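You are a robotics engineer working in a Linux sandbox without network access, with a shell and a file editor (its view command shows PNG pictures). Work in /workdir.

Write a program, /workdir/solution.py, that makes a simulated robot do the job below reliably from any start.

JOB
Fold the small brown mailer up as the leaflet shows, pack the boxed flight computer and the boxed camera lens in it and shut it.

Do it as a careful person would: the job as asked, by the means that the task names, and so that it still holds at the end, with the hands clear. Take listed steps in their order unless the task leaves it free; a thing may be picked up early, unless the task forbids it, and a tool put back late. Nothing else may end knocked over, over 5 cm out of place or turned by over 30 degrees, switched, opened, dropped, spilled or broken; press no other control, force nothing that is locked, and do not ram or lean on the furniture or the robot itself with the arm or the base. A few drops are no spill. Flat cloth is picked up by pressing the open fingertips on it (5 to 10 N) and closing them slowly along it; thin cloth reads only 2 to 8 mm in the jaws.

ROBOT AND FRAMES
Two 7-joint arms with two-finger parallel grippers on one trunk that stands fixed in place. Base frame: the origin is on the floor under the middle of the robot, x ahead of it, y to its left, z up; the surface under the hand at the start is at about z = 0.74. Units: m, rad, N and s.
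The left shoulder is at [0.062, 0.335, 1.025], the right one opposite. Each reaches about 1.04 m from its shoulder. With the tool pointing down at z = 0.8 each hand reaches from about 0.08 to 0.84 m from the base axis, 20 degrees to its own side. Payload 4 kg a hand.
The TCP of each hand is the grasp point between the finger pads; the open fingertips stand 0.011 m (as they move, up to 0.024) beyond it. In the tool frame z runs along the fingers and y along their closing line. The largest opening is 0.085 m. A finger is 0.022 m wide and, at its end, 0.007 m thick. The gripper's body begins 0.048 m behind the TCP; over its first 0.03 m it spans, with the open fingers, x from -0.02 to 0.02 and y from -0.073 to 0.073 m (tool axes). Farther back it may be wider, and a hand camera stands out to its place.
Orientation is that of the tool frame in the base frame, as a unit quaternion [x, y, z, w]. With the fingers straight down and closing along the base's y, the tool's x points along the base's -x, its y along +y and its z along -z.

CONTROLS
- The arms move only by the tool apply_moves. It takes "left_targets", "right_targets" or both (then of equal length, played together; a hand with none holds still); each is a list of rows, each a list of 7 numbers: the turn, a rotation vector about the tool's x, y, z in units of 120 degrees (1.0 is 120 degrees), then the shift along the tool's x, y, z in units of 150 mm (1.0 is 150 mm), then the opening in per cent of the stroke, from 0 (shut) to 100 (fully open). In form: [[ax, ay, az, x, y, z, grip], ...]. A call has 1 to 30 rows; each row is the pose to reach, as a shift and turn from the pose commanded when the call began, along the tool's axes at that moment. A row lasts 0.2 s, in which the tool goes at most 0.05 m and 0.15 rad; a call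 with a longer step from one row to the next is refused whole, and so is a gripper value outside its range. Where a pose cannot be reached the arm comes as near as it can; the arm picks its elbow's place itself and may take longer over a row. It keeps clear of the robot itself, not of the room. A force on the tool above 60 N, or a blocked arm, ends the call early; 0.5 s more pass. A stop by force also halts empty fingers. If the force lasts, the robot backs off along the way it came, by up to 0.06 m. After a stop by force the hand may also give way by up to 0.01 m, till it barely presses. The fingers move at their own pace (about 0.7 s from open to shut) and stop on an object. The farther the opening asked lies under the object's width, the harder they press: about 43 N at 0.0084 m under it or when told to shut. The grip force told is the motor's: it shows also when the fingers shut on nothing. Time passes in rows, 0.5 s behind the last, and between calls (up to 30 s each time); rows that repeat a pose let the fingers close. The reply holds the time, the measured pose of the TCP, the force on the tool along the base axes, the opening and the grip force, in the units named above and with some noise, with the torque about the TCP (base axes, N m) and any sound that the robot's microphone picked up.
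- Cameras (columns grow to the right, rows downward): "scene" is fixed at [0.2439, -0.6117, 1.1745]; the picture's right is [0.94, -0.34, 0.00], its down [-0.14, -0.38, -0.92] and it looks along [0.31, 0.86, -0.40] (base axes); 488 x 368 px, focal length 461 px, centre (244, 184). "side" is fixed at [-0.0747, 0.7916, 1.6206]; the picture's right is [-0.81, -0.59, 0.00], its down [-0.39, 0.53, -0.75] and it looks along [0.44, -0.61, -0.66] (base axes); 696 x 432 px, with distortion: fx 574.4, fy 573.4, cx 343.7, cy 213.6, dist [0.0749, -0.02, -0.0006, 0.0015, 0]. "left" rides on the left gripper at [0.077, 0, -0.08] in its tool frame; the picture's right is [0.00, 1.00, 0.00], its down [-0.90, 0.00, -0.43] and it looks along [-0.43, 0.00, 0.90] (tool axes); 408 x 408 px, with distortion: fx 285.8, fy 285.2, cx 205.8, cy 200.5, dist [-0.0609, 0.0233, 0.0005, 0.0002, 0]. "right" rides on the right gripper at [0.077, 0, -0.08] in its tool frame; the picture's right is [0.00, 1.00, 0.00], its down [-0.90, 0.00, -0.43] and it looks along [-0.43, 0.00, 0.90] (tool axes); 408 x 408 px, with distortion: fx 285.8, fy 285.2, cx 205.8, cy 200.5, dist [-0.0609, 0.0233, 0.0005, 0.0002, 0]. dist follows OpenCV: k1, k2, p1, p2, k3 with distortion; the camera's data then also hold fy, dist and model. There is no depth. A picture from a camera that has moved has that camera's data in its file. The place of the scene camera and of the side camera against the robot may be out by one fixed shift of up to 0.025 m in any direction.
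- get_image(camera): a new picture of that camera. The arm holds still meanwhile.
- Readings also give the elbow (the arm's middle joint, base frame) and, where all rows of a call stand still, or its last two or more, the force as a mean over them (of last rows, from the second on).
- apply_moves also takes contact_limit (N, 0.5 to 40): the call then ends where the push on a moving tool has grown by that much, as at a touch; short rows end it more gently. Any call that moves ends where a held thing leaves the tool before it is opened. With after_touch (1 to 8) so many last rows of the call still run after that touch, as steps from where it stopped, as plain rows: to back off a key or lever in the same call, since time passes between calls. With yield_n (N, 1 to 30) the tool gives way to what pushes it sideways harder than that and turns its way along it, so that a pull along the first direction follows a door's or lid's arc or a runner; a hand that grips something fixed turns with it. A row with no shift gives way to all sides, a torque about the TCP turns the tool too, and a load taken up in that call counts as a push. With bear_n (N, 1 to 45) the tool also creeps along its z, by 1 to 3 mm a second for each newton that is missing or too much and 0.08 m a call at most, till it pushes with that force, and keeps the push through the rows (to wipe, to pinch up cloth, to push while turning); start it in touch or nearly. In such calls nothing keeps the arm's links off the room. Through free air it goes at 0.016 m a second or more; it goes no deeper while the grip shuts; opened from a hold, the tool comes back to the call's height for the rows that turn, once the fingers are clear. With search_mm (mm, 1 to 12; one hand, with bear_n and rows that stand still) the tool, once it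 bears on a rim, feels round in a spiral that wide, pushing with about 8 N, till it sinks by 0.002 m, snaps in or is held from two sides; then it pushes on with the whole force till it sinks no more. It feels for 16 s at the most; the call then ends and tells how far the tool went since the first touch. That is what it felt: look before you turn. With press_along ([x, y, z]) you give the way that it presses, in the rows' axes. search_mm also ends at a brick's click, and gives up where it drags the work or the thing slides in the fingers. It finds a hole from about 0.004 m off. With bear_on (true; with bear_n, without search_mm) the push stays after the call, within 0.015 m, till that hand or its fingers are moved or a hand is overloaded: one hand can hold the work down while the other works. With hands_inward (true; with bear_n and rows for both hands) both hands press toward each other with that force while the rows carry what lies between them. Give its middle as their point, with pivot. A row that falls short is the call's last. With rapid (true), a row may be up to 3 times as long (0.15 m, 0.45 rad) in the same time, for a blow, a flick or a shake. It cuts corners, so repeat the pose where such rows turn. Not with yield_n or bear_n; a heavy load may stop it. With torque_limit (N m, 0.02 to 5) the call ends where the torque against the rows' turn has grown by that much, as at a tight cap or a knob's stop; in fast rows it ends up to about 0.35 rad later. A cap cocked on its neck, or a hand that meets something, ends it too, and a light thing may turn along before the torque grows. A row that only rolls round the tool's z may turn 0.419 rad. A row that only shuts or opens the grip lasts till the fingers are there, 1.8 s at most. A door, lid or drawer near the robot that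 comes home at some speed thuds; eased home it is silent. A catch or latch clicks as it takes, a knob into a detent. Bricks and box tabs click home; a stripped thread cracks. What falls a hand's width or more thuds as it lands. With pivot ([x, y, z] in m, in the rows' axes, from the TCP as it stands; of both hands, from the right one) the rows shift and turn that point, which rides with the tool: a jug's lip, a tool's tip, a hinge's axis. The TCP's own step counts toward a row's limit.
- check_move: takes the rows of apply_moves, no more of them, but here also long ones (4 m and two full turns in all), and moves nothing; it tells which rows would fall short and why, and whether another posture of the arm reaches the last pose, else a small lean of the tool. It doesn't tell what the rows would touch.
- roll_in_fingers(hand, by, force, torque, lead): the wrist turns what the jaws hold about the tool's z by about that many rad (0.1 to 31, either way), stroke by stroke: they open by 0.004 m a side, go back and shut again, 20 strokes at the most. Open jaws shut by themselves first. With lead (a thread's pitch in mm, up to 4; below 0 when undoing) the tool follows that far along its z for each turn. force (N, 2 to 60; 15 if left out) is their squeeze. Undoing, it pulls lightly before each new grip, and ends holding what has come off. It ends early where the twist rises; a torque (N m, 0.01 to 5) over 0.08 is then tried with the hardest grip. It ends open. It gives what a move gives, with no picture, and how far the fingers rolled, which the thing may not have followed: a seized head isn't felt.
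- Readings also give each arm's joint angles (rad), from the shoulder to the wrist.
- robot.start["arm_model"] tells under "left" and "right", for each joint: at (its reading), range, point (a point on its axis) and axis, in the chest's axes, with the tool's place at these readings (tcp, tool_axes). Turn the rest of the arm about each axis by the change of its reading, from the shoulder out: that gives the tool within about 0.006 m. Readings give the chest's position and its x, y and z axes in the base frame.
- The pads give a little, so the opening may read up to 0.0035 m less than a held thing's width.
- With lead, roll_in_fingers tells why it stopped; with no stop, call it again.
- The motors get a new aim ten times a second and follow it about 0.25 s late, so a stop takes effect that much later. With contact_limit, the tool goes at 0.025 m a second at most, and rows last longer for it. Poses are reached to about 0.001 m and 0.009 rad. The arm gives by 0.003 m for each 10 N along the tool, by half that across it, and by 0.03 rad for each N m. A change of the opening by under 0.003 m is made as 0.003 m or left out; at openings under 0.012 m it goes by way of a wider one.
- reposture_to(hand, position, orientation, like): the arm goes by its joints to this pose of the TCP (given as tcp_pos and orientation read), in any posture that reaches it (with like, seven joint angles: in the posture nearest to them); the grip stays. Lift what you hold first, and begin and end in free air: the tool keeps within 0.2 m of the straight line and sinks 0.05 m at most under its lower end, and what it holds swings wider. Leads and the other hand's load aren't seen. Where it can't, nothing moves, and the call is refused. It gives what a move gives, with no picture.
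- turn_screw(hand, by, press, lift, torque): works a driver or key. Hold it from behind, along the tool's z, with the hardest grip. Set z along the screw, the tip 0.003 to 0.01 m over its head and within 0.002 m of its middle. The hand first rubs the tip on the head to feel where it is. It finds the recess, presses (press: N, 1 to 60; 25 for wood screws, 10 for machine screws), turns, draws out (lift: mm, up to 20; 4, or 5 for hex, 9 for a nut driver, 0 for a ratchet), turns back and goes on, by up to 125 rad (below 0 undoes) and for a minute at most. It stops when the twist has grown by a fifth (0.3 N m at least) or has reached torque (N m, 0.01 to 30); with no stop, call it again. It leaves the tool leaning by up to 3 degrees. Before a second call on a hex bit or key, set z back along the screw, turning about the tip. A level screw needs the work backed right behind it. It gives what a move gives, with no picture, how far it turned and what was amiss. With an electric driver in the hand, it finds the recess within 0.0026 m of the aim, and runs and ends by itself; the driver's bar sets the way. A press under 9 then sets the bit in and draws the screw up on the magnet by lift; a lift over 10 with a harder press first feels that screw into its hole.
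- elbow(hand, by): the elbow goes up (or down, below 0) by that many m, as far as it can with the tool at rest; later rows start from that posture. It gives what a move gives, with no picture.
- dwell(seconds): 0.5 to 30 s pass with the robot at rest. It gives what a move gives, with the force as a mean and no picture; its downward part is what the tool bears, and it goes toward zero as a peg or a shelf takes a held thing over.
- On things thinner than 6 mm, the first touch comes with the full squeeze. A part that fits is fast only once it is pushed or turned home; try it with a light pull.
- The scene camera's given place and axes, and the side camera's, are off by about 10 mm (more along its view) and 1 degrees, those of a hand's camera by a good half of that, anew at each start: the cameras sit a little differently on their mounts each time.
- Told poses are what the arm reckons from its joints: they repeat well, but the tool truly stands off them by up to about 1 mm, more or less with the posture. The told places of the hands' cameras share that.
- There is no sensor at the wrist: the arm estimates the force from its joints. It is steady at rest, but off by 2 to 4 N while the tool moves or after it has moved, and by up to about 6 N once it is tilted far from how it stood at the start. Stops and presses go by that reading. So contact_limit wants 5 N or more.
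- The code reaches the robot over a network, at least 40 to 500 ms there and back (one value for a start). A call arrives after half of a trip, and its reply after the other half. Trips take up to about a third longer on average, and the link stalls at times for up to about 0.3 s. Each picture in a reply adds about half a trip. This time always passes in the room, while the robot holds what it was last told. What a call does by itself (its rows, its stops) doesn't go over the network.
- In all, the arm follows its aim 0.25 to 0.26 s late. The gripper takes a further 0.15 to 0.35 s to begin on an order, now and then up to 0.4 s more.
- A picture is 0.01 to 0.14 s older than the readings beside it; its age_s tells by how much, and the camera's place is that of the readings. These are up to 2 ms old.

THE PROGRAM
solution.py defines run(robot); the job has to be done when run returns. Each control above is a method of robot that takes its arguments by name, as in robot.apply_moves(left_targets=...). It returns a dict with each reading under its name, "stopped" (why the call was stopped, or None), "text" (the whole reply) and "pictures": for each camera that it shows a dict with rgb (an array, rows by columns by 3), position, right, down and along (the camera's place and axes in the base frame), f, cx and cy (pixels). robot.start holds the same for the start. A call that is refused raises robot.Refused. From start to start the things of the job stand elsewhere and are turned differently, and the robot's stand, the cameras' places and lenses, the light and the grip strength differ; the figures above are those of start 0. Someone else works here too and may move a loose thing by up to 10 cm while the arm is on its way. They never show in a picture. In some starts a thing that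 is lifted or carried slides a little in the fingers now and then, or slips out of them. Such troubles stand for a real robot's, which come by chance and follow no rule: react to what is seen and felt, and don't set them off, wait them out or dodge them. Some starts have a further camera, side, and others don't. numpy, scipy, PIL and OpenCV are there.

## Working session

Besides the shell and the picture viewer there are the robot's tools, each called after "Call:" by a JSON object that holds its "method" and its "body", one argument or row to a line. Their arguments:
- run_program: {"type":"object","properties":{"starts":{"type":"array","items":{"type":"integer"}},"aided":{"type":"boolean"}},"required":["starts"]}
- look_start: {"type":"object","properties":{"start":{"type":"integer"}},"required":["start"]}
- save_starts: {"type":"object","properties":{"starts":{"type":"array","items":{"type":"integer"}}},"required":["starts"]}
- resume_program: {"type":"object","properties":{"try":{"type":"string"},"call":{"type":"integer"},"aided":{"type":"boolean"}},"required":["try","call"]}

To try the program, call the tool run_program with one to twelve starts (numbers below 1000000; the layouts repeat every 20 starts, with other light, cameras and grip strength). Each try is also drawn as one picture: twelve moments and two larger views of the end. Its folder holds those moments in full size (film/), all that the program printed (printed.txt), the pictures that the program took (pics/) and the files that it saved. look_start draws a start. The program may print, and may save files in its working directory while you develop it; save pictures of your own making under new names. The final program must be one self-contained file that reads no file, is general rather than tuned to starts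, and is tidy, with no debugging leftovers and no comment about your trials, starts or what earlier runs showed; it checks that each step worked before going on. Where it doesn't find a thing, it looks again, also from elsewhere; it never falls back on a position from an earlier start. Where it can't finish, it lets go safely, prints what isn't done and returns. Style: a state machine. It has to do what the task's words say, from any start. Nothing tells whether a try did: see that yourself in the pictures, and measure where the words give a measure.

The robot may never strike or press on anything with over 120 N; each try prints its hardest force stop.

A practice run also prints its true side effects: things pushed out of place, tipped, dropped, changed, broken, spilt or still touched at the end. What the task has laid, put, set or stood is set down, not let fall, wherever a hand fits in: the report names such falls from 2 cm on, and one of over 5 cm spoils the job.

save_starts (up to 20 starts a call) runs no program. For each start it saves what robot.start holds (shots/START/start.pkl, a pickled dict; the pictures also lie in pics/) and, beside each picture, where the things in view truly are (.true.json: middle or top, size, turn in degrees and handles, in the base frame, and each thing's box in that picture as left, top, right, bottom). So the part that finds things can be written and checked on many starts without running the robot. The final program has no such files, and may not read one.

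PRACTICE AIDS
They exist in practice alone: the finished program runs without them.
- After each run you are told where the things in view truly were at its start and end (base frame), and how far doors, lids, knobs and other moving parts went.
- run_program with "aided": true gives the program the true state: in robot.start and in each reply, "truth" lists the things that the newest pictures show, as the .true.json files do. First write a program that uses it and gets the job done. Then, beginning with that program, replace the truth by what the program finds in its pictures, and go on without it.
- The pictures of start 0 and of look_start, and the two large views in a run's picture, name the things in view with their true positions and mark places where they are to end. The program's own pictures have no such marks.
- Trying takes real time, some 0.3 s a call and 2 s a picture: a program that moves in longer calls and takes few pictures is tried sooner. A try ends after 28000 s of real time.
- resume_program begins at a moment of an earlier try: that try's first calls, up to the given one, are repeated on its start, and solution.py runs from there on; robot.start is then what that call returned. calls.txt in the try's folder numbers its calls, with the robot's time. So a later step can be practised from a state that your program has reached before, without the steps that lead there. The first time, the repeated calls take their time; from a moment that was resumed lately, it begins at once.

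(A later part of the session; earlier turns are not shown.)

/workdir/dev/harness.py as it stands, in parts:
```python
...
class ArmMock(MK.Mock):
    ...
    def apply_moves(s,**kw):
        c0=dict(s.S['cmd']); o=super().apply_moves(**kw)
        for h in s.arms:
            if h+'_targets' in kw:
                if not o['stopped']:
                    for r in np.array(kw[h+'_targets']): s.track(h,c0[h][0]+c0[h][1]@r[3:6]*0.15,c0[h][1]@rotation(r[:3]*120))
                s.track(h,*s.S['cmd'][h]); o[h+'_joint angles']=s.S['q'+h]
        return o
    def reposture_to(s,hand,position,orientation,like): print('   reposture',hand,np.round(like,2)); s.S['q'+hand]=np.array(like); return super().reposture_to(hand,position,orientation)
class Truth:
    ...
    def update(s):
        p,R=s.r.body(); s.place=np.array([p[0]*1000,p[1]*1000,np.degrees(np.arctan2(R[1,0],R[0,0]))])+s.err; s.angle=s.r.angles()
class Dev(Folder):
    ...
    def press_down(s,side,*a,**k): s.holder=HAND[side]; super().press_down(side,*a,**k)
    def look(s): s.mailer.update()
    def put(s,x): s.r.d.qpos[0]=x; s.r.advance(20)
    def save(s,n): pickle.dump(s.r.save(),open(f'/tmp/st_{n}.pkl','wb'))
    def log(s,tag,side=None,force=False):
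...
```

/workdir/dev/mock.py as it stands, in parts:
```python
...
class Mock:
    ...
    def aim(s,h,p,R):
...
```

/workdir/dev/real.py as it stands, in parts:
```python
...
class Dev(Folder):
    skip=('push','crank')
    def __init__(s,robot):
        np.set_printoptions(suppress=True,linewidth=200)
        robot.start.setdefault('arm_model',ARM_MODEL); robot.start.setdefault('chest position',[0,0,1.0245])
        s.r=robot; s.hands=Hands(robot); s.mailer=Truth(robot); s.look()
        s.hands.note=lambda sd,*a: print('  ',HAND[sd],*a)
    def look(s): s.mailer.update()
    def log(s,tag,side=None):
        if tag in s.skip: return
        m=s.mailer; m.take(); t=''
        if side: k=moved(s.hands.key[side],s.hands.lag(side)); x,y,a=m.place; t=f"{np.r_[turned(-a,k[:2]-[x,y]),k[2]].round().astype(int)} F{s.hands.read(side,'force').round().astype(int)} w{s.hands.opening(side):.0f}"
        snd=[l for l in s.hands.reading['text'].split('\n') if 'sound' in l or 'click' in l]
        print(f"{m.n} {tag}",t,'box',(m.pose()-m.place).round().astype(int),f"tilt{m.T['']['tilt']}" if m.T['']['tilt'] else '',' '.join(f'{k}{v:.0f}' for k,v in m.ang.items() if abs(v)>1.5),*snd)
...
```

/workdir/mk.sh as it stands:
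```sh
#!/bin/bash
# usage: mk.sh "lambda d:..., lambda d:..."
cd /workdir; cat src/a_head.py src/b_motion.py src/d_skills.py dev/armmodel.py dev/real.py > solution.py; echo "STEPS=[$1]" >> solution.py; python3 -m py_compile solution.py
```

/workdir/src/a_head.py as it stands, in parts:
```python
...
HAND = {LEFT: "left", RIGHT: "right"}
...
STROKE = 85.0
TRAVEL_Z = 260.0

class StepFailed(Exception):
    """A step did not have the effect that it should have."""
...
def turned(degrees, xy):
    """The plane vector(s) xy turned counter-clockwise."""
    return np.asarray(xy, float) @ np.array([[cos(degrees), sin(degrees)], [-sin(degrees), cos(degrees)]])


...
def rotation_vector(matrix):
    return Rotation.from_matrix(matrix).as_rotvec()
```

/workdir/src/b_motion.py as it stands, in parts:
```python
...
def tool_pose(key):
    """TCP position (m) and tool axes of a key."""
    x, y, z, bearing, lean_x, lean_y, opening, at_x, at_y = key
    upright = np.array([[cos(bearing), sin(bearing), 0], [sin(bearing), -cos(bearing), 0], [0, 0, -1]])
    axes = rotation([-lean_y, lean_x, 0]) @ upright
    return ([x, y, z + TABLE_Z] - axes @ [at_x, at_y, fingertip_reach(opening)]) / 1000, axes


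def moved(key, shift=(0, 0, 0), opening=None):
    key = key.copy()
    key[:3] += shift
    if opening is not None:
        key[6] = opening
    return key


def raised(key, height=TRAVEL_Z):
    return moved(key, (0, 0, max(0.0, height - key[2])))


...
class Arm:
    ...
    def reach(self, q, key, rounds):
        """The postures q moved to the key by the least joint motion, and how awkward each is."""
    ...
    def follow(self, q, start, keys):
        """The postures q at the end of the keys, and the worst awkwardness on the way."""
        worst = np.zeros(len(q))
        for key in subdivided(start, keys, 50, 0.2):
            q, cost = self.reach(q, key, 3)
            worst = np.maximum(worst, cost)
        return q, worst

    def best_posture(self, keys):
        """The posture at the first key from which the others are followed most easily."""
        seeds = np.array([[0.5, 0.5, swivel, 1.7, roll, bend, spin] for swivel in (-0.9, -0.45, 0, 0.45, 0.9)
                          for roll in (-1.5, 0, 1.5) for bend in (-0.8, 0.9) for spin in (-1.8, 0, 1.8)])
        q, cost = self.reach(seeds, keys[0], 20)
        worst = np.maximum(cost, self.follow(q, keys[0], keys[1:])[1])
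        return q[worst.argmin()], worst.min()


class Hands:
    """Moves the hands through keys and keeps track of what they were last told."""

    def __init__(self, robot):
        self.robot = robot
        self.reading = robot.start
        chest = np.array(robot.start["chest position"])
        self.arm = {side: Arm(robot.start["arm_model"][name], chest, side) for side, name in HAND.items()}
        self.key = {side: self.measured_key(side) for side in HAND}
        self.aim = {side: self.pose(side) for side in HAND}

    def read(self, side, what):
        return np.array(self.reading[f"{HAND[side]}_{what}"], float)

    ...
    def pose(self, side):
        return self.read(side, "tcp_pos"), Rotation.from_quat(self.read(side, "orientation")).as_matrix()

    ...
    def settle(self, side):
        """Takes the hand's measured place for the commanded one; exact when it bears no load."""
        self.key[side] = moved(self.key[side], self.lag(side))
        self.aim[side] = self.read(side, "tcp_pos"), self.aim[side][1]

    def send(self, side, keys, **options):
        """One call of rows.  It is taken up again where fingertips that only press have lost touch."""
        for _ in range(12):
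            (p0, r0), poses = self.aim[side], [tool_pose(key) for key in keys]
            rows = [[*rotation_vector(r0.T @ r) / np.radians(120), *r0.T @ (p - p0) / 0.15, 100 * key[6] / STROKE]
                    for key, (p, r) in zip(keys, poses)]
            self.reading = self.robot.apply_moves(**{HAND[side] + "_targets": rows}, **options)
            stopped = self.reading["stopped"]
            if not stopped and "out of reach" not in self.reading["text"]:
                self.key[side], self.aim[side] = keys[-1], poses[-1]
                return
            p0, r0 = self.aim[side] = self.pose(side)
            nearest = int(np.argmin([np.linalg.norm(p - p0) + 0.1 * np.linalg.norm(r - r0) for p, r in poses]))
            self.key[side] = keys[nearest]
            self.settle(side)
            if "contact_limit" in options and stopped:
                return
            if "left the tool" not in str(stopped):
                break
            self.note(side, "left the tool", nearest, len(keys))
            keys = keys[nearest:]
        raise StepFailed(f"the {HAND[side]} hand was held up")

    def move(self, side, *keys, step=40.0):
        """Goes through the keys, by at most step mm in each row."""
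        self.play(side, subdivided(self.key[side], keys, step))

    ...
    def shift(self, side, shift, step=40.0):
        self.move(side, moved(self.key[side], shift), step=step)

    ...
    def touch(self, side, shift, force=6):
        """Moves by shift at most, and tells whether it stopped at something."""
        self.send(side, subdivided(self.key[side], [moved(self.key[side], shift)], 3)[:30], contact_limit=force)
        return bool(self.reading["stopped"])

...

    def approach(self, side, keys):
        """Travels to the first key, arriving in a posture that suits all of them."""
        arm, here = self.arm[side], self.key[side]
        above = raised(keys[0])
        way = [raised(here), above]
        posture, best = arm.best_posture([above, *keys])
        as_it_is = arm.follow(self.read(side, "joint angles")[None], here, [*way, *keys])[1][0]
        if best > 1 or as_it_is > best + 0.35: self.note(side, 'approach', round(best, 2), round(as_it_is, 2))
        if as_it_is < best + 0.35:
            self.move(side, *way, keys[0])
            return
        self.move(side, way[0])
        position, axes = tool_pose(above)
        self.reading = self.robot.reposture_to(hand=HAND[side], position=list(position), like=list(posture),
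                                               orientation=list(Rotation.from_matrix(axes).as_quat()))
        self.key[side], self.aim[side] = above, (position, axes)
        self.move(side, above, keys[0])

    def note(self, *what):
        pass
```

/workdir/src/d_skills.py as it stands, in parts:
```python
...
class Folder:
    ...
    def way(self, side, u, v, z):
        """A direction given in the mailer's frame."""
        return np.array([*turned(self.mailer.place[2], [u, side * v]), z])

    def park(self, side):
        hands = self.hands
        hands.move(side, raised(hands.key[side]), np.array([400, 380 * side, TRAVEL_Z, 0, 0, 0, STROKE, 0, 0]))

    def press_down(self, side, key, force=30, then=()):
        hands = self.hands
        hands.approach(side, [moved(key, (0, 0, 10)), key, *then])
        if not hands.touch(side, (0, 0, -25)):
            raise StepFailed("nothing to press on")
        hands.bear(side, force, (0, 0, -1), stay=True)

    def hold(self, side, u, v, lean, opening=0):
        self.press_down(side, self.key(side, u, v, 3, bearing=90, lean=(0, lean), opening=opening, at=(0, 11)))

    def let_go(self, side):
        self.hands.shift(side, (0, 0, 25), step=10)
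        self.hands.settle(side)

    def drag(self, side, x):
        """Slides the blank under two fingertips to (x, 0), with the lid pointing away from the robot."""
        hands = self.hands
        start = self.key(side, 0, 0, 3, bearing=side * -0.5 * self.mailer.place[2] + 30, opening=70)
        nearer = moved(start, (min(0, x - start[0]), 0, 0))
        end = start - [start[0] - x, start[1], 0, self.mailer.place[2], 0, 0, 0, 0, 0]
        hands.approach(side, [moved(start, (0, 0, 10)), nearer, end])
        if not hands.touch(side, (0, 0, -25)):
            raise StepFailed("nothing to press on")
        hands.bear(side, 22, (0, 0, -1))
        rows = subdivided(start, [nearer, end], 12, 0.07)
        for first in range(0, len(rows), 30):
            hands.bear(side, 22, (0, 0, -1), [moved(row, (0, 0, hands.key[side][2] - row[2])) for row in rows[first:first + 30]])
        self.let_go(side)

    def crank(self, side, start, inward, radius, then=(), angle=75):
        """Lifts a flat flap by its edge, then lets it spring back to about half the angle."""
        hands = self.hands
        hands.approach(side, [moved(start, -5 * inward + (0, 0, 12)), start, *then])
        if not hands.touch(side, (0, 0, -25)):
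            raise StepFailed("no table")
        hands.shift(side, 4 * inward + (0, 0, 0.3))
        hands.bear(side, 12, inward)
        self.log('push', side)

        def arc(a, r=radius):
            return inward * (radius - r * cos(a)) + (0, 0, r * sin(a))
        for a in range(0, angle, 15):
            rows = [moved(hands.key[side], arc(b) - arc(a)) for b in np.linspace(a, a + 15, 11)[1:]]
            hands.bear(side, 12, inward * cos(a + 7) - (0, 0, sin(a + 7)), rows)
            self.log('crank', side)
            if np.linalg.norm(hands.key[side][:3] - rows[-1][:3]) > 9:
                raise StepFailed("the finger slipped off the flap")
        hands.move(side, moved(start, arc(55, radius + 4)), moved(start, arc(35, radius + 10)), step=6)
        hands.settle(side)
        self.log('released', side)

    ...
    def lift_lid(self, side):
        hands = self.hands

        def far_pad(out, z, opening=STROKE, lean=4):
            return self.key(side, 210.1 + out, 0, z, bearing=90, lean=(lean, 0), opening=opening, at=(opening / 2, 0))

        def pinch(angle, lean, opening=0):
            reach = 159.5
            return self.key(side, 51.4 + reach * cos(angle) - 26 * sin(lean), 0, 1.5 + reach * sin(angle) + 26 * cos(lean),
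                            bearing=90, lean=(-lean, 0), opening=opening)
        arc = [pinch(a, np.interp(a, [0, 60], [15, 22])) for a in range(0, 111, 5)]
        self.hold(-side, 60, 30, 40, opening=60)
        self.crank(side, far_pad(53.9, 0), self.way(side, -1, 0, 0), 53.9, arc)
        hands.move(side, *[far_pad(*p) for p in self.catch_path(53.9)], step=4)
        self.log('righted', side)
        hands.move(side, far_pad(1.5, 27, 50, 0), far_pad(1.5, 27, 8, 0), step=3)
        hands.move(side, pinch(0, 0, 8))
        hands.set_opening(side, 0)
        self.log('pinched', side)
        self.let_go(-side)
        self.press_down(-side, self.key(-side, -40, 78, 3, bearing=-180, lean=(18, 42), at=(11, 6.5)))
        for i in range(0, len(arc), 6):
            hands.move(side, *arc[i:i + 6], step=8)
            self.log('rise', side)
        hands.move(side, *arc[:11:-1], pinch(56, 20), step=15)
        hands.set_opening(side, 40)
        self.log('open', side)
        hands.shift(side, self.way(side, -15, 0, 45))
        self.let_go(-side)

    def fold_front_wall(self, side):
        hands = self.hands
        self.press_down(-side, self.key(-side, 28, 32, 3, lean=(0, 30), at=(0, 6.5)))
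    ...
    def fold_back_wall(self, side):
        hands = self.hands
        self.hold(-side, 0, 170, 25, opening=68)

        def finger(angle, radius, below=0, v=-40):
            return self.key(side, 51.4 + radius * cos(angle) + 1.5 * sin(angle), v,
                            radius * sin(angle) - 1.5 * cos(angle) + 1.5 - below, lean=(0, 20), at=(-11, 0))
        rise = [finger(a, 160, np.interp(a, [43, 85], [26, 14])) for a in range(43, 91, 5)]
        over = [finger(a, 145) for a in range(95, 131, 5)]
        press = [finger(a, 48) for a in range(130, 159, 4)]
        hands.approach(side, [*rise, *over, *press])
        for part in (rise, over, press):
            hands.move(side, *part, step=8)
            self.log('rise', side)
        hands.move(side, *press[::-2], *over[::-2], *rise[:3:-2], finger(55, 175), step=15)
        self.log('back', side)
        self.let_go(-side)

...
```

Call:
{"method": "resume_program", "body": {
  "try": "016_start6",
  "call": 4,
  "aided": true
}}

```text
start 6: the program ran to its end; ended at 69 s after 38 calls; force stops 0; side effects: none; picture: runs/017_start6/film.png
truly, at the start (base frame, m): small brown mailer middle [0.428, 0.009, 0.741], turned -82.0 degrees; boxed flight computer middle [0.388, 0.304, 0.748], turned -28.0 degrees; small brown mailer inside top [0.432, 0.01, 0.743], turned -82.0 degrees; boxed camera lens middle [0.397, -0.291, 0.748], turned 134.0 degrees; small brown mailer right inner wall middle [0.453, -0.172, 0.741], turned to -0.0 degrees (shut 90.0, open 0.0); small brown mailer right wall top middle [0.448, -0.14, 0.741], turned to -0.0 degrees (shut 90.0, open 0.0); small brown mailer right back ear middle [0.521, -0.086, 0.741], turned to 0.0 degrees (shut 90.0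, open 0.0); small brown mailer right outer wall middle [0.444, -0.108, 0.741], turned to -0.0 degrees (shut 90.0, open 0.0); small brown mailer right lid wing middle [0.6, -0.067, 0.741], turned to 0.0 degrees (shut 90.0, open 0.0); small brown mailer right front ear middle [0.364, -0.108, 0.741], turned to -0.0 degrees (shut 90.0, open 0.0); small brown mailer back wall middle [0.508, 0.02, 0.741], turned to -0.0 degrees (shut 90.0, open 0.0); small brown mailer left inner wall middle [0.404, 0.191, 0.741], turned to -0.0 degrees (shut 90.0, open 0.0); small brown mailer left wall top middle [0.408, 0.159, 0.741], turned to -0.0 degrees (shut 90.0, open 0.0); small brown mailer lid middle [0.587, 0.031, 0.741], turned to -0.0 degrees (shut 90.0, open 0.0); small brown mailer left outer wall middle [0.412, 0.126, 0.741], turned to -0.0 degrees (shut 90.0, open 0.0); small brown mailer left back ear middle [0.493, 0.127, 0.741], turned to 0.0 degrees (shut 90.0, open 0.0)
truly, at the end (base frame, m): small brown mailer middle [0.36, 0.013, 0.741], turned -80.0 degrees; boxed flight computer middle [0.388, 0.304, 0.748], turned -28.0 degrees; small brown mailer inside top [0.364, 0.013, 0.743], turned -80.0 degrees; boxed camera lens middle [0.397, -0.291, 0.748], turned 134.0 degrees; small brown mailer front wall middle [0.281, -0.001, 0.742], turned to 0.4 degrees (shut 90.0, open 0.0); small brown mailer back wall middle [0.44, 0.026, 0.742], turned to 0.0 degrees (shut 90.0, open 0.0); small brown mailer right outer wall middle [0.38, -0.104, 0.742], turned to 0.0 degrees (shut 90.0, open 0.0); small brown mailer left outer wall middle [0.34, 0.129, 0.742], turned to 0.2 degrees (shut 90.0, open 0.0); small brown mailer right front ear middle [0.3, -0.106, 0.742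], turned to 0.2 degrees (shut 90.0, open 0.0); small brown mailer left front ear middle [0.264, 0.106, 0.742], turned to 0.0 degrees (shut 90.0, open 0.0); small brown mailer right back ear middle [0.456, -0.08, 0.742], turned to 0.3 degrees (shut 90.0, open 0.0); small brown mailer left back ear middle [0.421, 0.132, 0.742], turned to 0.2 degrees (shut 90.0, open 0.0); small brown mailer right wall top middle [0.385, -0.136, 0.742], turned to 0.0 degrees (shut 90.0, open 0.0); small brown mailer left wall top middle [0.335, 0.162, 0.742], turned to -0.1 degrees (shut 90.0, open 0.0); small brown mailer lid middle [0.518, 0.039, 0.742], turned to -0.0 degrees (shut 90.0, open 0.0); small brown mailer right inner wall middle [0.391, -0.167, 0.742], turned to 0.0 degrees (shut 90.0, open 0.0)
truly, parts that move: small brown mailer right inner wall turns from 90 (shut) to 0 (open) degrees: -0 at the start, -0 to -0 on the way, 0 at the end; small brown mailer right wall top turns from 90 (shut) to 0 (open) degrees: -0 at the start, -0 to -0 on the way, 0 at the end; small brown mailer right back ear turns from 90 (shut) to 0 (open) degrees: 0 at the start, 0 to 0.3 on the way, 0.3 at the end; small brown mailer right outer wall turns from 90 (shut) to 0 (open) degrees: -0 at the start, -0 to 0.3 on the way, 0 at the end; small brown mailer right lid wing turns from 90 (shut) to 0 (open) degrees: 0 at the start, 0 to 0 on the way, 0 at the end; small brown mailer right front ear turns from 90 (shut) to 0 (open) degrees: -0 at the start, -0 to 0.3 on the way, 0.2 at the end; small brown mailer back wall turns from 90 (shut) to 0 (open) degrees: -0 at the start, -0 to 0.1 on the way, 0 at the end; small brown mailer left inner wall turns from 90 (shut) to 0 (open) degrees: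 -0 at the start, -0.1 to -0 on the way, -0 at the end
3 pressed [1 1 2] F[-4 -4 23] w73 box [0 0 0]  
4 drag [-1  0  2] F[ 5 -5 21] w73 box [-1  1  0]  
    [ 0.28 -0.12  0.1 ] 7.5 clock: 29.1
5 drag [-13   5  -1] F[ 7 -2 18] w74 box [-11   3   0]  
    [ 0.46  0.22 -0.06] 6.9 clock: 32.2
6 drag [-23   6  -4] F[ 8 -1 16] w76 box [-19   3   1]  
    [ 0.52  0.33 -0.11] 7.5 clock: 34.6
7 drag [-35   6 -14] F[ 4 -2 14] w77 box [-23   2   1]  
    [0.25 0.11 0.15] 6.4 clock: 37.5
8 drag [-46   9 -25] F[2 0 8] w87 box [-32   2   0]  
    [0.11 0.   0.  ] 1.3 clock: 40.4
   right left the tool 2 3
9 up [-46   9   0] F[-2 -2  8] w72 box [-34   1   1]  
11 pressed [ 1 -1  3] F[-2 -6 23] w0 box [0 1 0]  
12 drag [-3  1  3] F[ 7 -3 20] w0 box [-2  2  0]  
    [ 0.09 -0.03 -0.07] 20.1 clock: 55.5
13 drag [-12   4   3] F[ 8 -2 17] w0 box [-9  3  0]  
    [ 0.35  0.16 -0.13] 19.8 clock: 57.9
14 drag [-21   6   3] F[ 7  0 21] w0 box [-16   4   0]  
    [ 0.23 -0.14 -0.06] 20.1 clock: 60.2
15 drag [-31   7   3] F[ 8 -2 20] w0 box [-23   4   1]  
    [ 0.43  0.02 -0.01] 20.6 clock: 62.6
16 drag [-39   9   3] F[ 8 -2 24] w0 box [-29   4   1]  
    [ 0.22 -0.17 -0.07] 19.6 clock: 64.9
17 up [-49   6  15] F[ 0 -2  3] w0 box [-34   3   1]  
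19 end  box [0 0 0]  
[360.   13.    9.8] clock 67.0
```

```bash
cd /workdir; python3 - <<'EOF'
s=open('src/b_motion.py').read()
a=s.index("    def send(self"); b=s.index("    def move(self")
s=s[:a]+'''    def rows(self, side, keys):
        p0, r0 = self.aim[side]
        return [[*rotation_vector(r0.T @ r) / np.radians(120), *r0.T @ (p - p0) / 0.15, 100 * key[6] / STROKE]
                for key, (p, r) in zip(keys, map(tool_pose, keys))]

    def call(self, plan, **options):
        """One call with the keys that the plan gives for each hand; tells how many of them are left."""
        self.reading = self.robot.apply_moves(**{HAND[side] + "_targets": self.rows(side, keys) for side, keys in plan.items()},
                                              **options)
        whole = not self.reading["stopped"] and "out of reach" not in self.reading["text"]
        for side, keys in plan.items():
            if whole:
                self.key[side], self.aim[side], left = keys[-1], tool_pose(keys[-1]), 0
            else:
                p0, r0 = self.aim[side] = self.pose(side)
                nearest = int(np.argmin([np.linalg.norm(p - p0) + 0.1 * np.linalg.norm(r - r0) for p, r in map(tool_pose, keys)]))
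                self.key[side], left = keys[nearest], len(keys) - nearest
                self.settle(side)
        return left

    def send(self, side, keys, **options):
        """Plays up to 30 keys, and takes them up again where the fingers have merely lost touch."""
        for _ in range(12):
            left = self.call({side: keys}, **options)
            if not left or (self.reading["stopped"] and "contact_limit" in options):
                return
            if "left the tool" not in str(self.reading["stopped"]):
                break
            self.note(side, "left the tool", left, len(keys))
            keys = keys[-left:]
        raise StepFailed(f"the {HAND[side]} hand was held up")

'''+s[b:]
open('src/b_motion.py','w').write(s)
s=open('src/d_skills.py').read()
a=s.index("    def drag(self"); b=s.index("    def crank(self")
s=s[:a]+'''    def slide(self, x):
        """Slides the blank under a fingertip of each hand toward (x, 0), the lid pointing away from the robot."""
        hands, start = self.hands, np.array(self.mailer.place)
        turn = np.clip(-start[2], -60, 60)
        nearer = np.array([min(x, start[0]), start[1], start[2]])
        end = np.array([x, 0, start[2] + turn])
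        places = [a + (b - a) * t for a, b in ((start, nearer), (nearer, end))
                  for t in np.linspace(0, 1, 2 + int(np.linalg.norm((b - a) * (1, 1, 2)) / 12))[1:]]

        def finger(side, place):
            return np.array([*place[:2] + turned(place[2] - start[2] - turn / 2, (0, 92 * side)), 3, 0, 0, 0, 0, 0, 0])
        for side in HAND:
            hands.approach(side, [moved(finger(side, start), (0, 0, 10)), finger(side, end)])
            if not hands.touch(side, (0, 0, -25)):
                raise StepFailed("nothing to press on")
        for first in range(0, len(places), 28):
            part = places[first:first + 28]
            plan = {side: [finger(side, place) for place in [*part, part[-1], part[-1]]] for side in HAND}
            hands.call({side: [moved(key, (0, 0, hands.key[side][2] - 3)) for key in keys] for side, keys in plan.items()}, bear_n=12)
            for side in HAND:
                hands.settle(side)
                self.log('slid', side)
        for side in HAND:
            self.let_go(side)
        for side in HAND:
            self.park(side)

'''+s[b:]
s=s.replace('''    def hold(self, side, u, v, lean, opening=0):
        self.press_down(side, self.key(side, u, v, 3, bearing=90, lean=(0, lean), opening=opening, at=(0, 11)))''','''    def hold(self, side, u, v, lean):
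        self.press_down(side, self.key(side, u, v, 3, bearing=90, lean=(0, lean), at=(0, 11)))''')
s=s.replace("self.hold(-side, 60, 30, 40, opening=60)","self.hold(-side, 20, 10, 35)")
s=s.replace("self.hold(-side, 0, 170, 25, opening=68)","self.hold(-side, -15, 128, 40)")
s=s.replace("np.array([400, 380 * side, TRAVEL_Z, 0, 0, 0, STROKE, 0, 0])","np.array([430, 330 * side, TRAVEL_Z, hands.key[side][3], 0, 0, hands.key[side][6], 0, 0])")
s=s.replace("        hands.shift(side, self.way(side, -15, 0, 45))\n        self.let_go(-side)\n","        hands.shift(side, self.way(side, -15, 0, 45))\n        self.let_go(-side)\n        self.park(side)\n        self.park(-side)\n")
open('src/d_skills.py','w').write(s)
EOF
./mk.sh "lambda d:d.slide(390),lambda d:d.lift_lid(RIGHT),lambda d:d.slide(475)"
```

```text
(no output)
```

Call:
{"method": "run_program", "body": {
  "starts": [6],
  "aided": true
}}

```text
start 6: the program ran to its end; ended at 53 s after 23 calls; force stops 0; side effects: returns box is still touched; picture: runs/018_start6/film.png
truly, at the start (base frame, m): small brown mailer middle [0.428, 0.009, 0.741], turned -82.0 degrees; boxed flight computer middle [0.388, 0.304, 0.748], turned -28.0 degrees; small brown mailer inside top [0.432, 0.01, 0.743], turned -82.0 degrees; boxed camera lens middle [0.397, -0.291, 0.748], turned 134.0 degrees; small brown mailer right inner wall middle [0.453, -0.172, 0.741], turned to -0.0 degrees (shut 90.0, open 0.0); small brown mailer right wall top middle [0.448, -0.14, 0.741], turned to -0.0 degrees (shut 90.0, open 0.0); small brown mailer right back ear middle [0.521, -0.086, 0.741], turned to 0.0 degrees (shut 90.0, open 0.0); small brown mailer right outer wall middle [0.444, -0.108, 0.741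], turned to -0.0 degrees (shut 90.0, open 0.0); small brown mailer right lid wing middle [0.6, -0.067, 0.741], turned to 0.0 degrees (shut 90.0, open 0.0); small brown mailer right front ear middle [0.364, -0.108, 0.741], turned to -0.0 degrees (shut 90.0, open 0.0); small brown mailer back wall middle [0.508, 0.02, 0.741], turned to -0.0 degrees (shut 90.0, open 0.0); small brown mailer left inner wall middle [0.404, 0.191, 0.741], turned to -0.0 degrees (shut 90.0, open 0.0); small brown mailer left wall top middle [0.408, 0.159, 0.741], turned to -0.0 degrees (shut 90.0, open 0.0); small brown mailer lid middle [0.587, 0.031, 0.741], turned to -0.0 degrees (shut 90.0, open 0.0); small brown mailer left outer wall middle [0.412, 0.126, 0.741], turned to -0.0 degrees (shut 90.0, open 0.0); small brown mailer left back ear middle [0.493, 0.127, 0.741], turned to 0.0 degrees (shut 90.0, open 0.0)
truly, at the end (base frame, m): small brown mailer middle [0.401, 0.002, 0.741], turned -86.0 degrees; boxed flight computer middle [0.388, 0.304, 0.748], turned -28.0 degrees; small brown mailer inside top [0.405, 0.003, 0.743], turned -86.0 degrees; boxed camera lens middle [0.397, -0.291, 0.748], turned 134.0 degrees; small brown mailer back wall middle [0.482, 0.008, 0.741], turned to 0.0 degrees (shut 90.0, open 0.0); small brown mailer front wall middle [0.32, -0.003, 0.742], turned to 0.1 degrees (shut 90.0, open 0.0); small brown mailer left outer wall middle [0.393, 0.12, 0.741], turned to 0.0 degrees (shut 90.0, open 0.0); small brown mailer left back ear middle [0.473, 0.115, 0.742], turned to 0.1 degrees (shut 90.0, open 0.0); small brown mailer right outer wall middle [0.409, -0.115, 0.741], turned to 0.0 degrees (shut 90.0, open 0.0); small brown mailer right back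 ear middle [0.487, -0.099, 0.742], turned to 0.1 degrees (shut 90.0, open 0.0); small brown mailer left front ear middle [0.314, 0.104, 0.742], turned to 0.1 degrees (shut 90.0, open 0.0); small brown mailer left wall top middle [0.391, 0.153, 0.742], turned to 0.1 degrees (shut 90.0, open 0.0); small brown mailer lid middle [0.561, 0.013, 0.742], turned to 0.0 degrees (shut 90.0, open 0.0); small brown mailer right front ear middle [0.329, -0.11, 0.742], turned to 0.0 degrees (shut 90.0, open 0.0); small brown mailer left lid wing middle [0.555, 0.111, 0.742], turned to 0.0 degrees (shut 90.0, open 0.0); small brown mailer right wall top middle [0.411, -0.148, 0.742], turned to 0.0 degrees (shut 90.0, open 0.0)
truly, parts that move: small brown mailer right inner wall turns from 90 (shut) to 0 (open) degrees: -0 at the start, -0 to -0 on the way, 0 at the end; small brown mailer right wall top turns from 90 (shut) to 0 (open) degrees: -0 at the start, -0 to -0 on the way, 0 at the end; small brown mailer right back ear turns from 90 (shut) to 0 (open) degrees: 0 at the start, 0 to 0.1 on the way, 0.1 at the end; small brown mailer right outer wall turns from 90 (shut) to 0 (open) degrees: -0 at the start, -0 to -0 on the way, 0 at the end; small brown mailer right lid wing turns from 90 (shut) to 0 (open) degrees: 0 at the start, 0 to 0 on the way, 0 at the end; small brown mailer right front ear turns from 90 (shut) to 0 (open) degrees: -0 at the start, -0 to -0 on the way, 0 at the end; small brown mailer back wall turns from 90 (shut) to 0 (open) degrees: -0 at the start, -0 to -0 on the way, 0 at the end; small brown mailer left inner wall turns from 90 (shut) to 0 (open) degrees: -0 at the start, -0 to -0 on the way, 0 at the end
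2 slid [-21  88   2] F[-4  3 12] w0 box [-26  -5  -4]  
3 slid [-54 -91   3] F[ 4  2 11] w0 box [-26  -5  -4]  
   left approach 0.21 1.21
   right approach 12.91 30.25
FAILED it found no way there; nothing moved None
5 end  box [0 0 0]  
[401.    3.    3.9] clock 52.1
```

```bash
cd /workdir; python3 - <<'EOF'
s=open('src/b_motion.py').read()
a=s.index("    def approach(self"); b=s.index("    def note(self")
s=s[:a]+'''    def park(self, side):
        """Takes the hand up and over to its own side."""
        here = self.key[side]
        self.move(side, raised(here, self.clear_z), np.array([PARK[0], side * PARK[1], PARK[2], *here[3:]]))

    def approach(self, side, keys):
        """Travels to the first key, arriving in a posture that suits all of them."""
        arm, here = self.arm[side], self.key[side]
        way = [raised(keys[0], self.clear_z), *keys]
        home = np.array([PARK[0], side * PARK[1], PARK[2], *keys[0][3:]])
        postures, costs = arm.postures([home, *way])
        as_it_is = arm.follow(self.read(side, "joint angles")[None], here, [raised(here, self.clear_z), *way])[1][0]
        if costs[0] > 1 or as_it_is > costs[0] + 0.4: self.note(side, 'approach', round(costs[0], 2), round(as_it_is, 2))
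        if as_it_is < costs[0] + 0.4:
            self.move(side, raised(here, self.clear_z), *way[:2])
            return
        self.park(side)
        position, axes = tool_pose(moved(home, opening=here[6]))
        for posture in postures[costs < costs[0] + 1][:6]:
            try:
                self.reading = self.robot.reposture_to(hand=HAND[side], position=list(position), like=list(posture),
                                                       orientation=list(Rotation.from_matrix(axes).as_quat()))
            except self.robot.Refused:
                self.note(side, 'refused', posture.round(1))
                continue
            self.key[side], self.aim[side] = moved(home, opening=here[6]), (position, axes)
            self.move(side, *way[:2])
            return
        raise StepFailed(f"the {HAND[side]} arm found no way into its posture")

'''+s[b:]
a=s.index("    def best_posture(self"); b=s.index("class Hands")
s=s[:a]+'''    def postures(self, keys):
        """Postures at the first key, led by the one from which the others are followed most easily."""
        seeds = np.array([[0.5, 0.5, swivel, 1.7, roll, bend, spin] for swivel in (-0.9, -0.45, 0, 0.45, 0.9)
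                          for roll in (-2.2, -1, 0, 1, 2.2) for bend in (-1.1, 1.1) for spin in (-1.8, 0, 1.8)])
        q, cost = self.reach(seeds, keys[0], 20)
        worst = np.maximum(cost, self.follow(q, keys[0], keys[1:])[1])
        order = worst.argsort()
        return q[order], worst[order]


'''+s[b:]
s=s.replace("def raised(key, height=TRAVEL_Z):","def raised(key, height):")
s=s.replace("        self.aim = {side: self.pose(side) for side in HAND}\n","        self.aim = {side: self.pose(side) for side in HAND}\n        self.clear_z = 230.0\n")
open('src/b_motion.py','w').write(s)
s=open('src/a_head.py').read()
s=s.replace("TRAVEL_Z = 260.0","PARK = (430.0, 330.0, 260.0)")
open('src/a_head.py','w').write(s)
s=open('src/d_skills.py').read()
a=s.index("    def park(self"); b=s.index("    def press_down")
s=s[:a]+s[b:]
s=s.replace("self.park(","hands.park(")
s=s.replace("        self.hold(-side, 20, 10, 35)\n","        hands.clear_z = 100\n        self.hold(-side, 20, 10, 35)\n")
s=s.replace("        hands.shift(side, self.way(side, -15, 0, 45))\n","        hands.shift(side, self.way(side, -15, 0, 45))\n        hands.clear_z = 200\n")
s=s.replace("        end = np.array([x, 0, start[2] + turn])\n","        end = np.array([x, 0, start[2] + turn])\n        end = start + (end - start) * 1.15\n")
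open('src/d_skills.py','w').write(s)
s=open('dev/harness.py').read()
s=s.replace("    def look(s): s.mailer.update()\n","    def look(s): s.mailer.update()\n    def park(s,side): s.hands.park(side)\n")
open('dev/harness.py','w').write(s)
EOF
./mk.sh "lambda d:d.lift_lid(RIGHT),lambda d:d.slide(475)"; cat runs/018_start6/calls.txt | tail -9
```

```text
14 37.2 s apply_moves
15 37.6 s get_image
16 39.0 s apply_moves
17 44.3 s reposture_to
18 46.8 s apply_moves
19 49.1 s apply_moves
20 50.8 s apply_moves
21 52.1 s apply_moves
22 53.0 s get_image
```

Call:
{"method": "resume_program", "body": {
  "try": "018_start6",
  "call": 15,
  "aided": true
}}

```text
start 6: the program ran to its end; ended at 73 s after 15 calls; force stops 0; side effects: returns box is still touched; picture: runs/019_start6/film.png
truly, at the start (base frame, m): small brown mailer middle [0.428, 0.009, 0.741], turned -82.0 degrees; boxed flight computer middle [0.388, 0.304, 0.748], turned -28.0 degrees; small brown mailer inside top [0.432, 0.01, 0.743], turned -82.0 degrees; boxed camera lens middle [0.397, -0.291, 0.748], turned 134.0 degrees; small brown mailer right inner wall middle [0.453, -0.172, 0.741], turned to -0.0 degrees (shut 90.0, open 0.0); small brown mailer right wall top middle [0.448, -0.14, 0.741], turned to -0.0 degrees (shut 90.0, open 0.0); small brown mailer right back ear middle [0.521, -0.086, 0.741], turned to 0.0 degrees (shut 90.0, open 0.0); small brown mailer right outer wall middle [0.444, -0.108, 0.741], turned to -0.0 degrees (shut 90.0, open 0.0); small brown mailer right lid wing middle [0.6, -0.067, 0.741], turned to 0.0 degrees (shut 90.0, open 0.0); small brown mailer right front ear middle [0.364, -0.108, 0.741], turned to -0.0 degrees (shut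 90.0, open 0.0); small brown mailer back wall middle [0.508, 0.02, 0.741], turned to -0.0 degrees (shut 90.0, open 0.0); small brown mailer left inner wall middle [0.404, 0.191, 0.741], turned to -0.0 degrees (shut 90.0, open 0.0); small brown mailer left wall top middle [0.408, 0.159, 0.741], turned to -0.0 degrees (shut 90.0, open 0.0); small brown mailer lid middle [0.587, 0.031, 0.741], turned to -0.0 degrees (shut 90.0, open 0.0); small brown mailer left outer wall middle [0.412, 0.126, 0.741], turned to -0.0 degrees (shut 90.0, open 0.0); small brown mailer left back ear middle [0.493, 0.127, 0.741], turned to 0.0 degrees (shut 90.0, open 0.0)
truly, at the end (base frame, m): small brown mailer middle [0.401, 0.001, 0.741], turned -87.0 degrees; boxed flight computer middle [0.388, 0.304, 0.748], turned -28.0 degrees; small brown mailer inside top [0.405, 0.001, 0.743], turned -87.0 degrees; boxed camera lens middle [0.397, -0.291, 0.748], turned 134.0 degrees; small brown mailer lid middle [0.561, 0.011, 0.742], turned to 0.0 degrees (shut 90.0, open 0.0); small brown mailer tuck flap middle [0.635, 0.015, 0.75], turned to 19.0 degrees (shut 90.0, open 0.0); small brown mailer back wall middle [0.482, 0.006, 0.741], turned to 0.0 degrees (shut 90.0, open 0.0); small brown mailer front wall middle [0.32, -0.004, 0.742], turned to 0.1 degrees (shut 90.0, open 0.0); small brown mailer left outer wall middle [0.394, 0.119, 0.742], turned to 0.0 degrees (shut 90.0, open 0.0); small brown mailer left back ear middle [0.474, 0.113, 0.742], turned to 0.1 degrees (shut 90.0, open 0.0); small brown mailer left lid wing middle [0.555, 0.109, 0.742], turned to 0.0 degrees (shut 90.0, open 0.0); small brown mailer right lid wing middle [0.567, -0.087, 0.742], turned to 0.0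 degrees (shut 90.0, open 0.0); small brown mailer right outer wall middle [0.408, -0.117, 0.742], turned to 0.0 degrees (shut 90.0, open 0.0); small brown mailer left front ear middle [0.315, 0.104, 0.742], turned to 0.1 degrees (shut 90.0, open 0.0); small brown mailer right back ear middle [0.487, -0.101, 0.742], turned to 0.0 degrees (shut 90.0, open 0.0); small brown mailer left wall top middle [0.392, 0.152, 0.742], turned to 0.1 degrees (shut 90.0, open 0.0)
truly, parts that move: small brown mailer right inner wall turns from 90 (shut) to 0 (open) degrees: -0 at the start, -0 to -0 on the way, 0 at the end; small brown mailer right wall top turns from 90 (shut) to 0 (open) degrees: -0 at the start, -0 to -0 on the way, 0 at the end; small brown mailer right back ear turns from 90 (shut) to 0 (open) degrees: 0 at the start, 0 to 0.1 on the way, 0 at the end; small brown mailer right outer wall turns from 90 (shut) to 0 (open) degrees: -0 at the start, -0 to -0 on the way, 0 at the end; small brown mailer right lid wing turns from 90 (shut) to 0 (open) degrees: 0 at the start, 0 to 0 on the way, 0 at the end; small brown mailer right front ear turns from 90 (shut) to 0 (open) degrees: -0 at the start, -0 to -0 on the way, 0 at the end; small brown mailer back wall turns from 90 (shut) to 0 (open) degrees: -0 at the start, -0 to 1 on the way, 0 at the end; small brown mailer left inner wall turns from 90 (shut) to 0 (open) degrees: -0 at the start, -0 to -0 on the way, 0 at the end
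   left approach 0.21 1.21
FAILED the finger slipped off the flap None
2 end  box [ 0 -2  0]  tf19
[401.    3.    3.9] clock 72.1
```

```bash
cd /workdir; sed -i "s/    skip=('push','crank')/    skip=()/" dev/real.py; ./mk.sh "lambda d:d.lift_lid(RIGHT),lambda d:d.slide(475)"; cat runs/019_start6/calls.txt | tail -16
```

```text
15 37.6 s get_image
16 38.2 s get_image
17 39.8 s apply_moves
18 43.2 s reposture_to
19 46.5 s apply_moves
20 48.7 s apply_moves
21 50.5 s apply_moves
22 54.9 s apply_moves
23 57.4 s apply_moves
24 58.6 s apply_moves
25 60.3 s apply_moves
26 63.2 s apply_moves
27 66.2 s apply_moves
28 69.2 s apply_moves
29 72.1 s apply_moves
30 72.6 s get_image
```

Call:
{"method": "resume_program", "body": {
  "try": "018_start6",
  "call": 15,
  "aided": true
}}

```text
start 6: the program ran to its end; ended at 76 s after 20 calls; force stops 0; side effects: returns box is still touched; picture: runs/020_start6/film.png
truly, at the start (base frame, m): small brown mailer middle [0.428, 0.009, 0.741], turned -82.0 degrees; boxed flight computer middle [0.388, 0.304, 0.748], turned -28.0 degrees; small brown mailer inside top [0.432, 0.01, 0.743], turned -82.0 degrees; boxed camera lens middle [0.397, -0.291, 0.748], turned 134.0 degrees; small brown mailer right inner wall middle [0.453, -0.172, 0.741], turned to -0.0 degrees (shut 90.0, open 0.0); small brown mailer right wall top middle [0.448, -0.14, 0.741], turned to -0.0 degrees (shut 90.0, open 0.0); small brown mailer right back ear middle [0.521, -0.086, 0.741], turned to 0.0 degrees (shut 90.0, open 0.0); small brown mailer right outer wall middle [0.444, -0.108, 0.741], turned to -0.0 degrees (shut 90.0, open 0.0); small brown mailer right lid wing middle [0.6, -0.067, 0.741], turned to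 0.0 degrees (shut 90.0, open 0.0); small brown mailer right front ear middle [0.364, -0.108, 0.741], turned to -0.0 degrees (shut 90.0, open 0.0); small brown mailer back wall middle [0.508, 0.02, 0.741], turned to -0.0 degrees (shut 90.0, open 0.0); small brown mailer left inner wall middle [0.404, 0.191, 0.741], turned to -0.0 degrees (shut 90.0, open 0.0); small brown mailer left wall top middle [0.408, 0.159, 0.741], turned to -0.0 degrees (shut 90.0, open 0.0); small brown mailer lid middle [0.587, 0.031, 0.741], turned to -0.0 degrees (shut 90.0, open 0.0); small brown mailer left outer wall middle [0.412, 0.126, 0.741], turned to -0.0 degrees (shut 90.0, open 0.0); small brown mailer left back ear middle [0.493, 0.127, 0.741], turned to 0.0 degrees (shut 90.0, open 0.0)
truly, at the end (base frame, m): small brown mailer middle [0.401, 0.001, 0.741], turned -86.0 degrees; boxed flight computer middle [0.388, 0.304, 0.748], turned -28.0 degrees; small brown mailer inside top [0.405, 0.002, 0.743], turned -86.0 degrees; boxed camera lens middle [0.397, -0.291, 0.748], turned 134.0 degrees; small brown mailer lid middle [0.561, 0.011, 0.742], turned to 0.2 degrees (shut 90.0, open 0.0); small brown mailer tuck flap middle [0.635, 0.016, 0.751], turned to 21.1 degrees (shut 90.0, open 0.0); small brown mailer back wall middle [0.482, 0.006, 0.741], turned to 0.0 degrees (shut 90.0, open 0.0); small brown mailer front wall middle [0.32, -0.004, 0.742], turned to 0.1 degrees (shut 90.0, open 0.0); small brown mailer left outer wall middle [0.393, 0.119, 0.742], turned to 0.0 degrees (shut 90.0, open 0.0); small brown mailer left lid wing middle [0.555, 0.11, 0.742], turned to 0.0 degrees (shut 90.0, open 0.0); small brown mailer left back ear middle [0.474, 0.114, 0.742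], turned to 0.1 degrees (shut 90.0, open 0.0); small brown mailer right lid wing middle [0.567, -0.087, 0.742], turned to 0.0 degrees (shut 90.0, open 0.0); small brown mailer right outer wall middle [0.408, -0.116, 0.742], turned to 0.0 degrees (shut 90.0, open 0.0); small brown mailer left front ear middle [0.315, 0.104, 0.742], turned to 0.1 degrees (shut 90.0, open 0.0); small brown mailer right back ear middle [0.487, -0.101, 0.742], turned to 0.0 degrees (shut 90.0, open 0.0); small brown mailer left wall top middle [0.391, 0.152, 0.742], turned to 0.1 degrees (shut 90.0, open 0.0)
truly, parts that move: small brown mailer right inner wall turns from 90 (shut) to 0 (open) degrees: -0 at the start, -0 to -0 on the way, 0 at the end; small brown mailer right wall top turns from 90 (shut) to 0 (open) degrees: -0 at the start, -0 to -0 on the way, 0 at the end; small brown mailer right back ear turns from 90 (shut) to 0 (open) degrees: 0 at the start, 0 to 0.1 on the way, 0 at the end; small brown mailer right outer wall turns from 90 (shut) to 0 (open) degrees: -0 at the start, -0 to -0 on the way, 0 at the end; small brown mailer right lid wing turns from 90 (shut) to 0 (open) degrees: 0 at the start, 0 to 0 on the way, 0 at the end; small brown mailer right front ear turns from 90 (shut) to 0 (open) degrees: -0 at the start, -0 to -0 on the way, 0 at the end; small brown mailer back wall turns from 90 (shut) to 0 (open) degrees: -0 at the start, -0 to 1 on the way, 0 at the end; small brown mailer left inner wall turns from 90 (shut) to 0 (open) degrees: -0 at the start, -0 to -0 on the way, 0 at the end
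   left approach 0.21 1.21
2 push [263   0   3] F[12  2  1] w86 box [ 0 -1  0]  
3 crank [261  -1  18] F[12  1  2] w86 box [ 0 -1  0]  tf3 l4
4 crank [259  -1  32] F[14  0  3] w86 box [ 0 -1  0]  tf7 l8
5 crank [254  -1  47] F[12  3  4] w86 box [ 0 -1  0]  tf13 l12
6 crank [227   0  42] F[-1 -2  1] w85 box [ 0 -2  0]  tf21
FAILED the finger slipped off the flap None
7 end  box [ 0 -2  0]  tf21
[401.    3.    3.9] clock 74.7
```

```bash
cd /workdir; sed -i "s/self.hold(-side, 20, 10, 35)/self.hold(-side, 165, 40, 38)/" src/d_skills.py; ./mk.sh "lambda d:d.lift_lid(RIGHT),lambda d:d.slide(475)"
```

```text
(no output)
```

Call:
{"method": "resume_program", "body": {
  "try": "018_start6",
  "call": 15,
  "aided": true
}}

```text
start 6: the program ran to its end; ended at 182 s after 63 calls; force stops 0; side effects: none; picture: runs/021_start6/film.png
truly, at the start (base frame, m): small brown mailer middle [0.428, 0.009, 0.741], turned -82.0 degrees; boxed flight computer middle [0.388, 0.304, 0.748], turned -28.0 degrees; small brown mailer inside top [0.432, 0.01, 0.743], turned -82.0 degrees; boxed camera lens middle [0.397, -0.291, 0.748], turned 134.0 degrees; small brown mailer right inner wall middle [0.453, -0.172, 0.741], turned to -0.0 degrees (shut 90.0, open 0.0); small brown mailer right wall top middle [0.448, -0.14, 0.741], turned to -0.0 degrees (shut 90.0, open 0.0); small brown mailer right back ear middle [0.521, -0.086, 0.741], turned to 0.0 degrees (shut 90.0, open 0.0); small brown mailer right outer wall middle [0.444, -0.108, 0.741], turned to -0.0 degrees (shut 90.0, open 0.0); small brown mailer right lid wing middle [0.6, -0.067, 0.741], turned to 0.0 degrees (shut 90.0, open 0.0); small brown mailer right front ear middle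 [0.364, -0.108, 0.741], turned to -0.0 degrees (shut 90.0, open 0.0); small brown mailer back wall middle [0.508, 0.02, 0.741], turned to -0.0 degrees (shut 90.0, open 0.0); small brown mailer left inner wall middle [0.404, 0.191, 0.741], turned to -0.0 degrees (shut 90.0, open 0.0); small brown mailer left wall top middle [0.408, 0.159, 0.741], turned to -0.0 degrees (shut 90.0, open 0.0); small brown mailer lid middle [0.587, 0.031, 0.741], turned to -0.0 degrees (shut 90.0, open 0.0); small brown mailer left outer wall middle [0.412, 0.126, 0.741], turned to -0.0 degrees (shut 90.0, open 0.0); small brown mailer left back ear middle [0.493, 0.127, 0.741], turned to 0.0 degrees (shut 90.0, open 0.0)
truly, at the end (base frame, m): small brown mailer middle [0.471, 0.001, 0.741], turned -88.0 degrees; boxed flight computer middle [0.388, 0.304, 0.748], turned -28.0 degrees; small brown mailer inside top [0.475, 0.002, 0.743], turned -88.0 degrees; boxed camera lens middle [0.397, -0.291, 0.748], turned 134.0 degrees; small brown mailer left inner wall middle [0.464, 0.184, 0.742], turned to 0.0 degrees (shut 90.0, open 0.0); small brown mailer right inner wall middle [0.478, -0.181, 0.742], turned to 0.1 degrees (shut 90.0, open 0.0); small brown mailer left wall top middle [0.465, 0.152, 0.742], turned to 0.1 degrees (shut 90.0, open 0.0); small brown mailer right wall top middle [0.477, -0.149, 0.742], turned to 0.2 degrees (shut 90.0, open 0.0); small brown mailer left lid wing middle [0.598, 0.105, 0.816], turned to 0.6 degrees (shut 90.0, open 0.0); small brown mailer left outer wall middle [0.466, 0.119, 0.741], turned to -0.0 degrees (shut 90.0, open 0.0); small brown mailer right outer wall middle [0.476, -0.116, 0.742], turned to 0.0 degrees (shut 90.0, open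 0.0); small brown mailer right front ear middle [0.396, -0.109, 0.742], turned to 0.0 degrees (shut 90.0, open 0.0); small brown mailer left back ear middle [0.539, 0.112, 0.761], turned to 0.2 degrees (shut 90.0, open 0.0); small brown mailer right lid wing middle [0.606, -0.092, 0.816], turned to 0.1 degrees (shut 90.0, open 0.0); small brown mailer left front ear middle [0.387, 0.106, 0.742], turned to 0.6 degrees (shut 90.0, open 0.0); small brown mailer right back ear middle [0.547, -0.103, 0.761], turned to 0.0 degrees (shut 90.0, open 0.0)
truly, parts that move: small brown mailer right inner wall turns from 90 (shut) to 0 (open) degrees: -0 at the start, -0 to 0.1 on the way, 0.1 at the end; small brown mailer right wall top turns from 90 (shut) to 0 (open) degrees: -0 at the start, -0 to 0.2 on the way, 0.2 at the end; small brown mailer right back ear turns from 90 (shut) to 0 (open) degrees: 0 at the start, 0 to 0.1 on the way, 0 at the end; small brown mailer right outer wall turns from 90 (shut) to 0 (open) degrees: -0 at the start, -0 to 0.1 on the way, 0 at the end; small brown mailer right lid wing turns from 90 (shut) to 0 (open) degrees: 0 at the start, 0 to 0.1 on the way, 0.1 at the end; small brown mailer right front ear turns from 90 (shut) to 0 (open) degrees: -0 at the start, -0 to -0 on the way, 0 at the end; small brown mailer back wall turns from 90 (shut) to 0 (open) degrees: -0 at the start, -0.1 to 103.6 on the way, 43.1 at the end; small brown mailer left inner wall turns from 90 (shut) to 0 (open) degrees: -0 at the start, -0 to -0 on the way, 0 at the end
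2 push [262  -1   2] F[12  2  2] w86 box [0 0 0]  
3 crank [259  -2  15] F[12  1 -1] w86 box [-1  1 -1]  tf15
4 crank [253  -2  29] F[11  0  3] w86 box [-1  1 -1]  tf32
5 crank [243  -2  41] F[10 -2  7] w86 box [-1  1 -1]  tf50
6 crank [230  -2  49] F[ 8 -2  9] w86 box [-1  1 -1]  tf66
7 crank [214  -2  52] F[ 4 -4 11] w86 box [-1  1 -1]  tf86
8 released [258   2  29] F[ 0 -1  3] w85 box [-1  1 -1]  tf44
9 righted [213   0  43] F[ 4 -2  2] w85 box [-1  1 -1]  tf86
10 pinched [211   0  28] F[ 0 -1  2] w3 box [-1  1 -1]  tf89
11 rise [189  -1  94] F[1 0 0] w3 box [ 0 -2 -1] tilt1 tf78 l12 bw16
12 rise [136  -1 158] F[2 0 0] w3 box [-1 -3 -1] tilt1 tf52 l12 fw2 bw46
13 rise [ 59  -1 187] F[ 2 -2  1] w3 box [-1 -3 -1] tilt2 tf24 l8 fw2 bw78
14 rise [-10   0 179] F[4 0 0] w3 box [-1 -3 -1] tilt2 l6 fw2 bw104
15 open [134  -1 160] F[ 0 -1  3] w40 box [ 0 -3 -1]  tf34 bw54
   left approach 0.1 0.58
17 slid [93 86  2] F[-4  0 12] w0 box [69  2 -1]  bw43
18 slid [ 75 -95   4] F[-4 -2 12] w0 box [69  2 -1]  bw43
20 end  box [0 0 0]  
[471.    1.    2.3] clock 180.5
```

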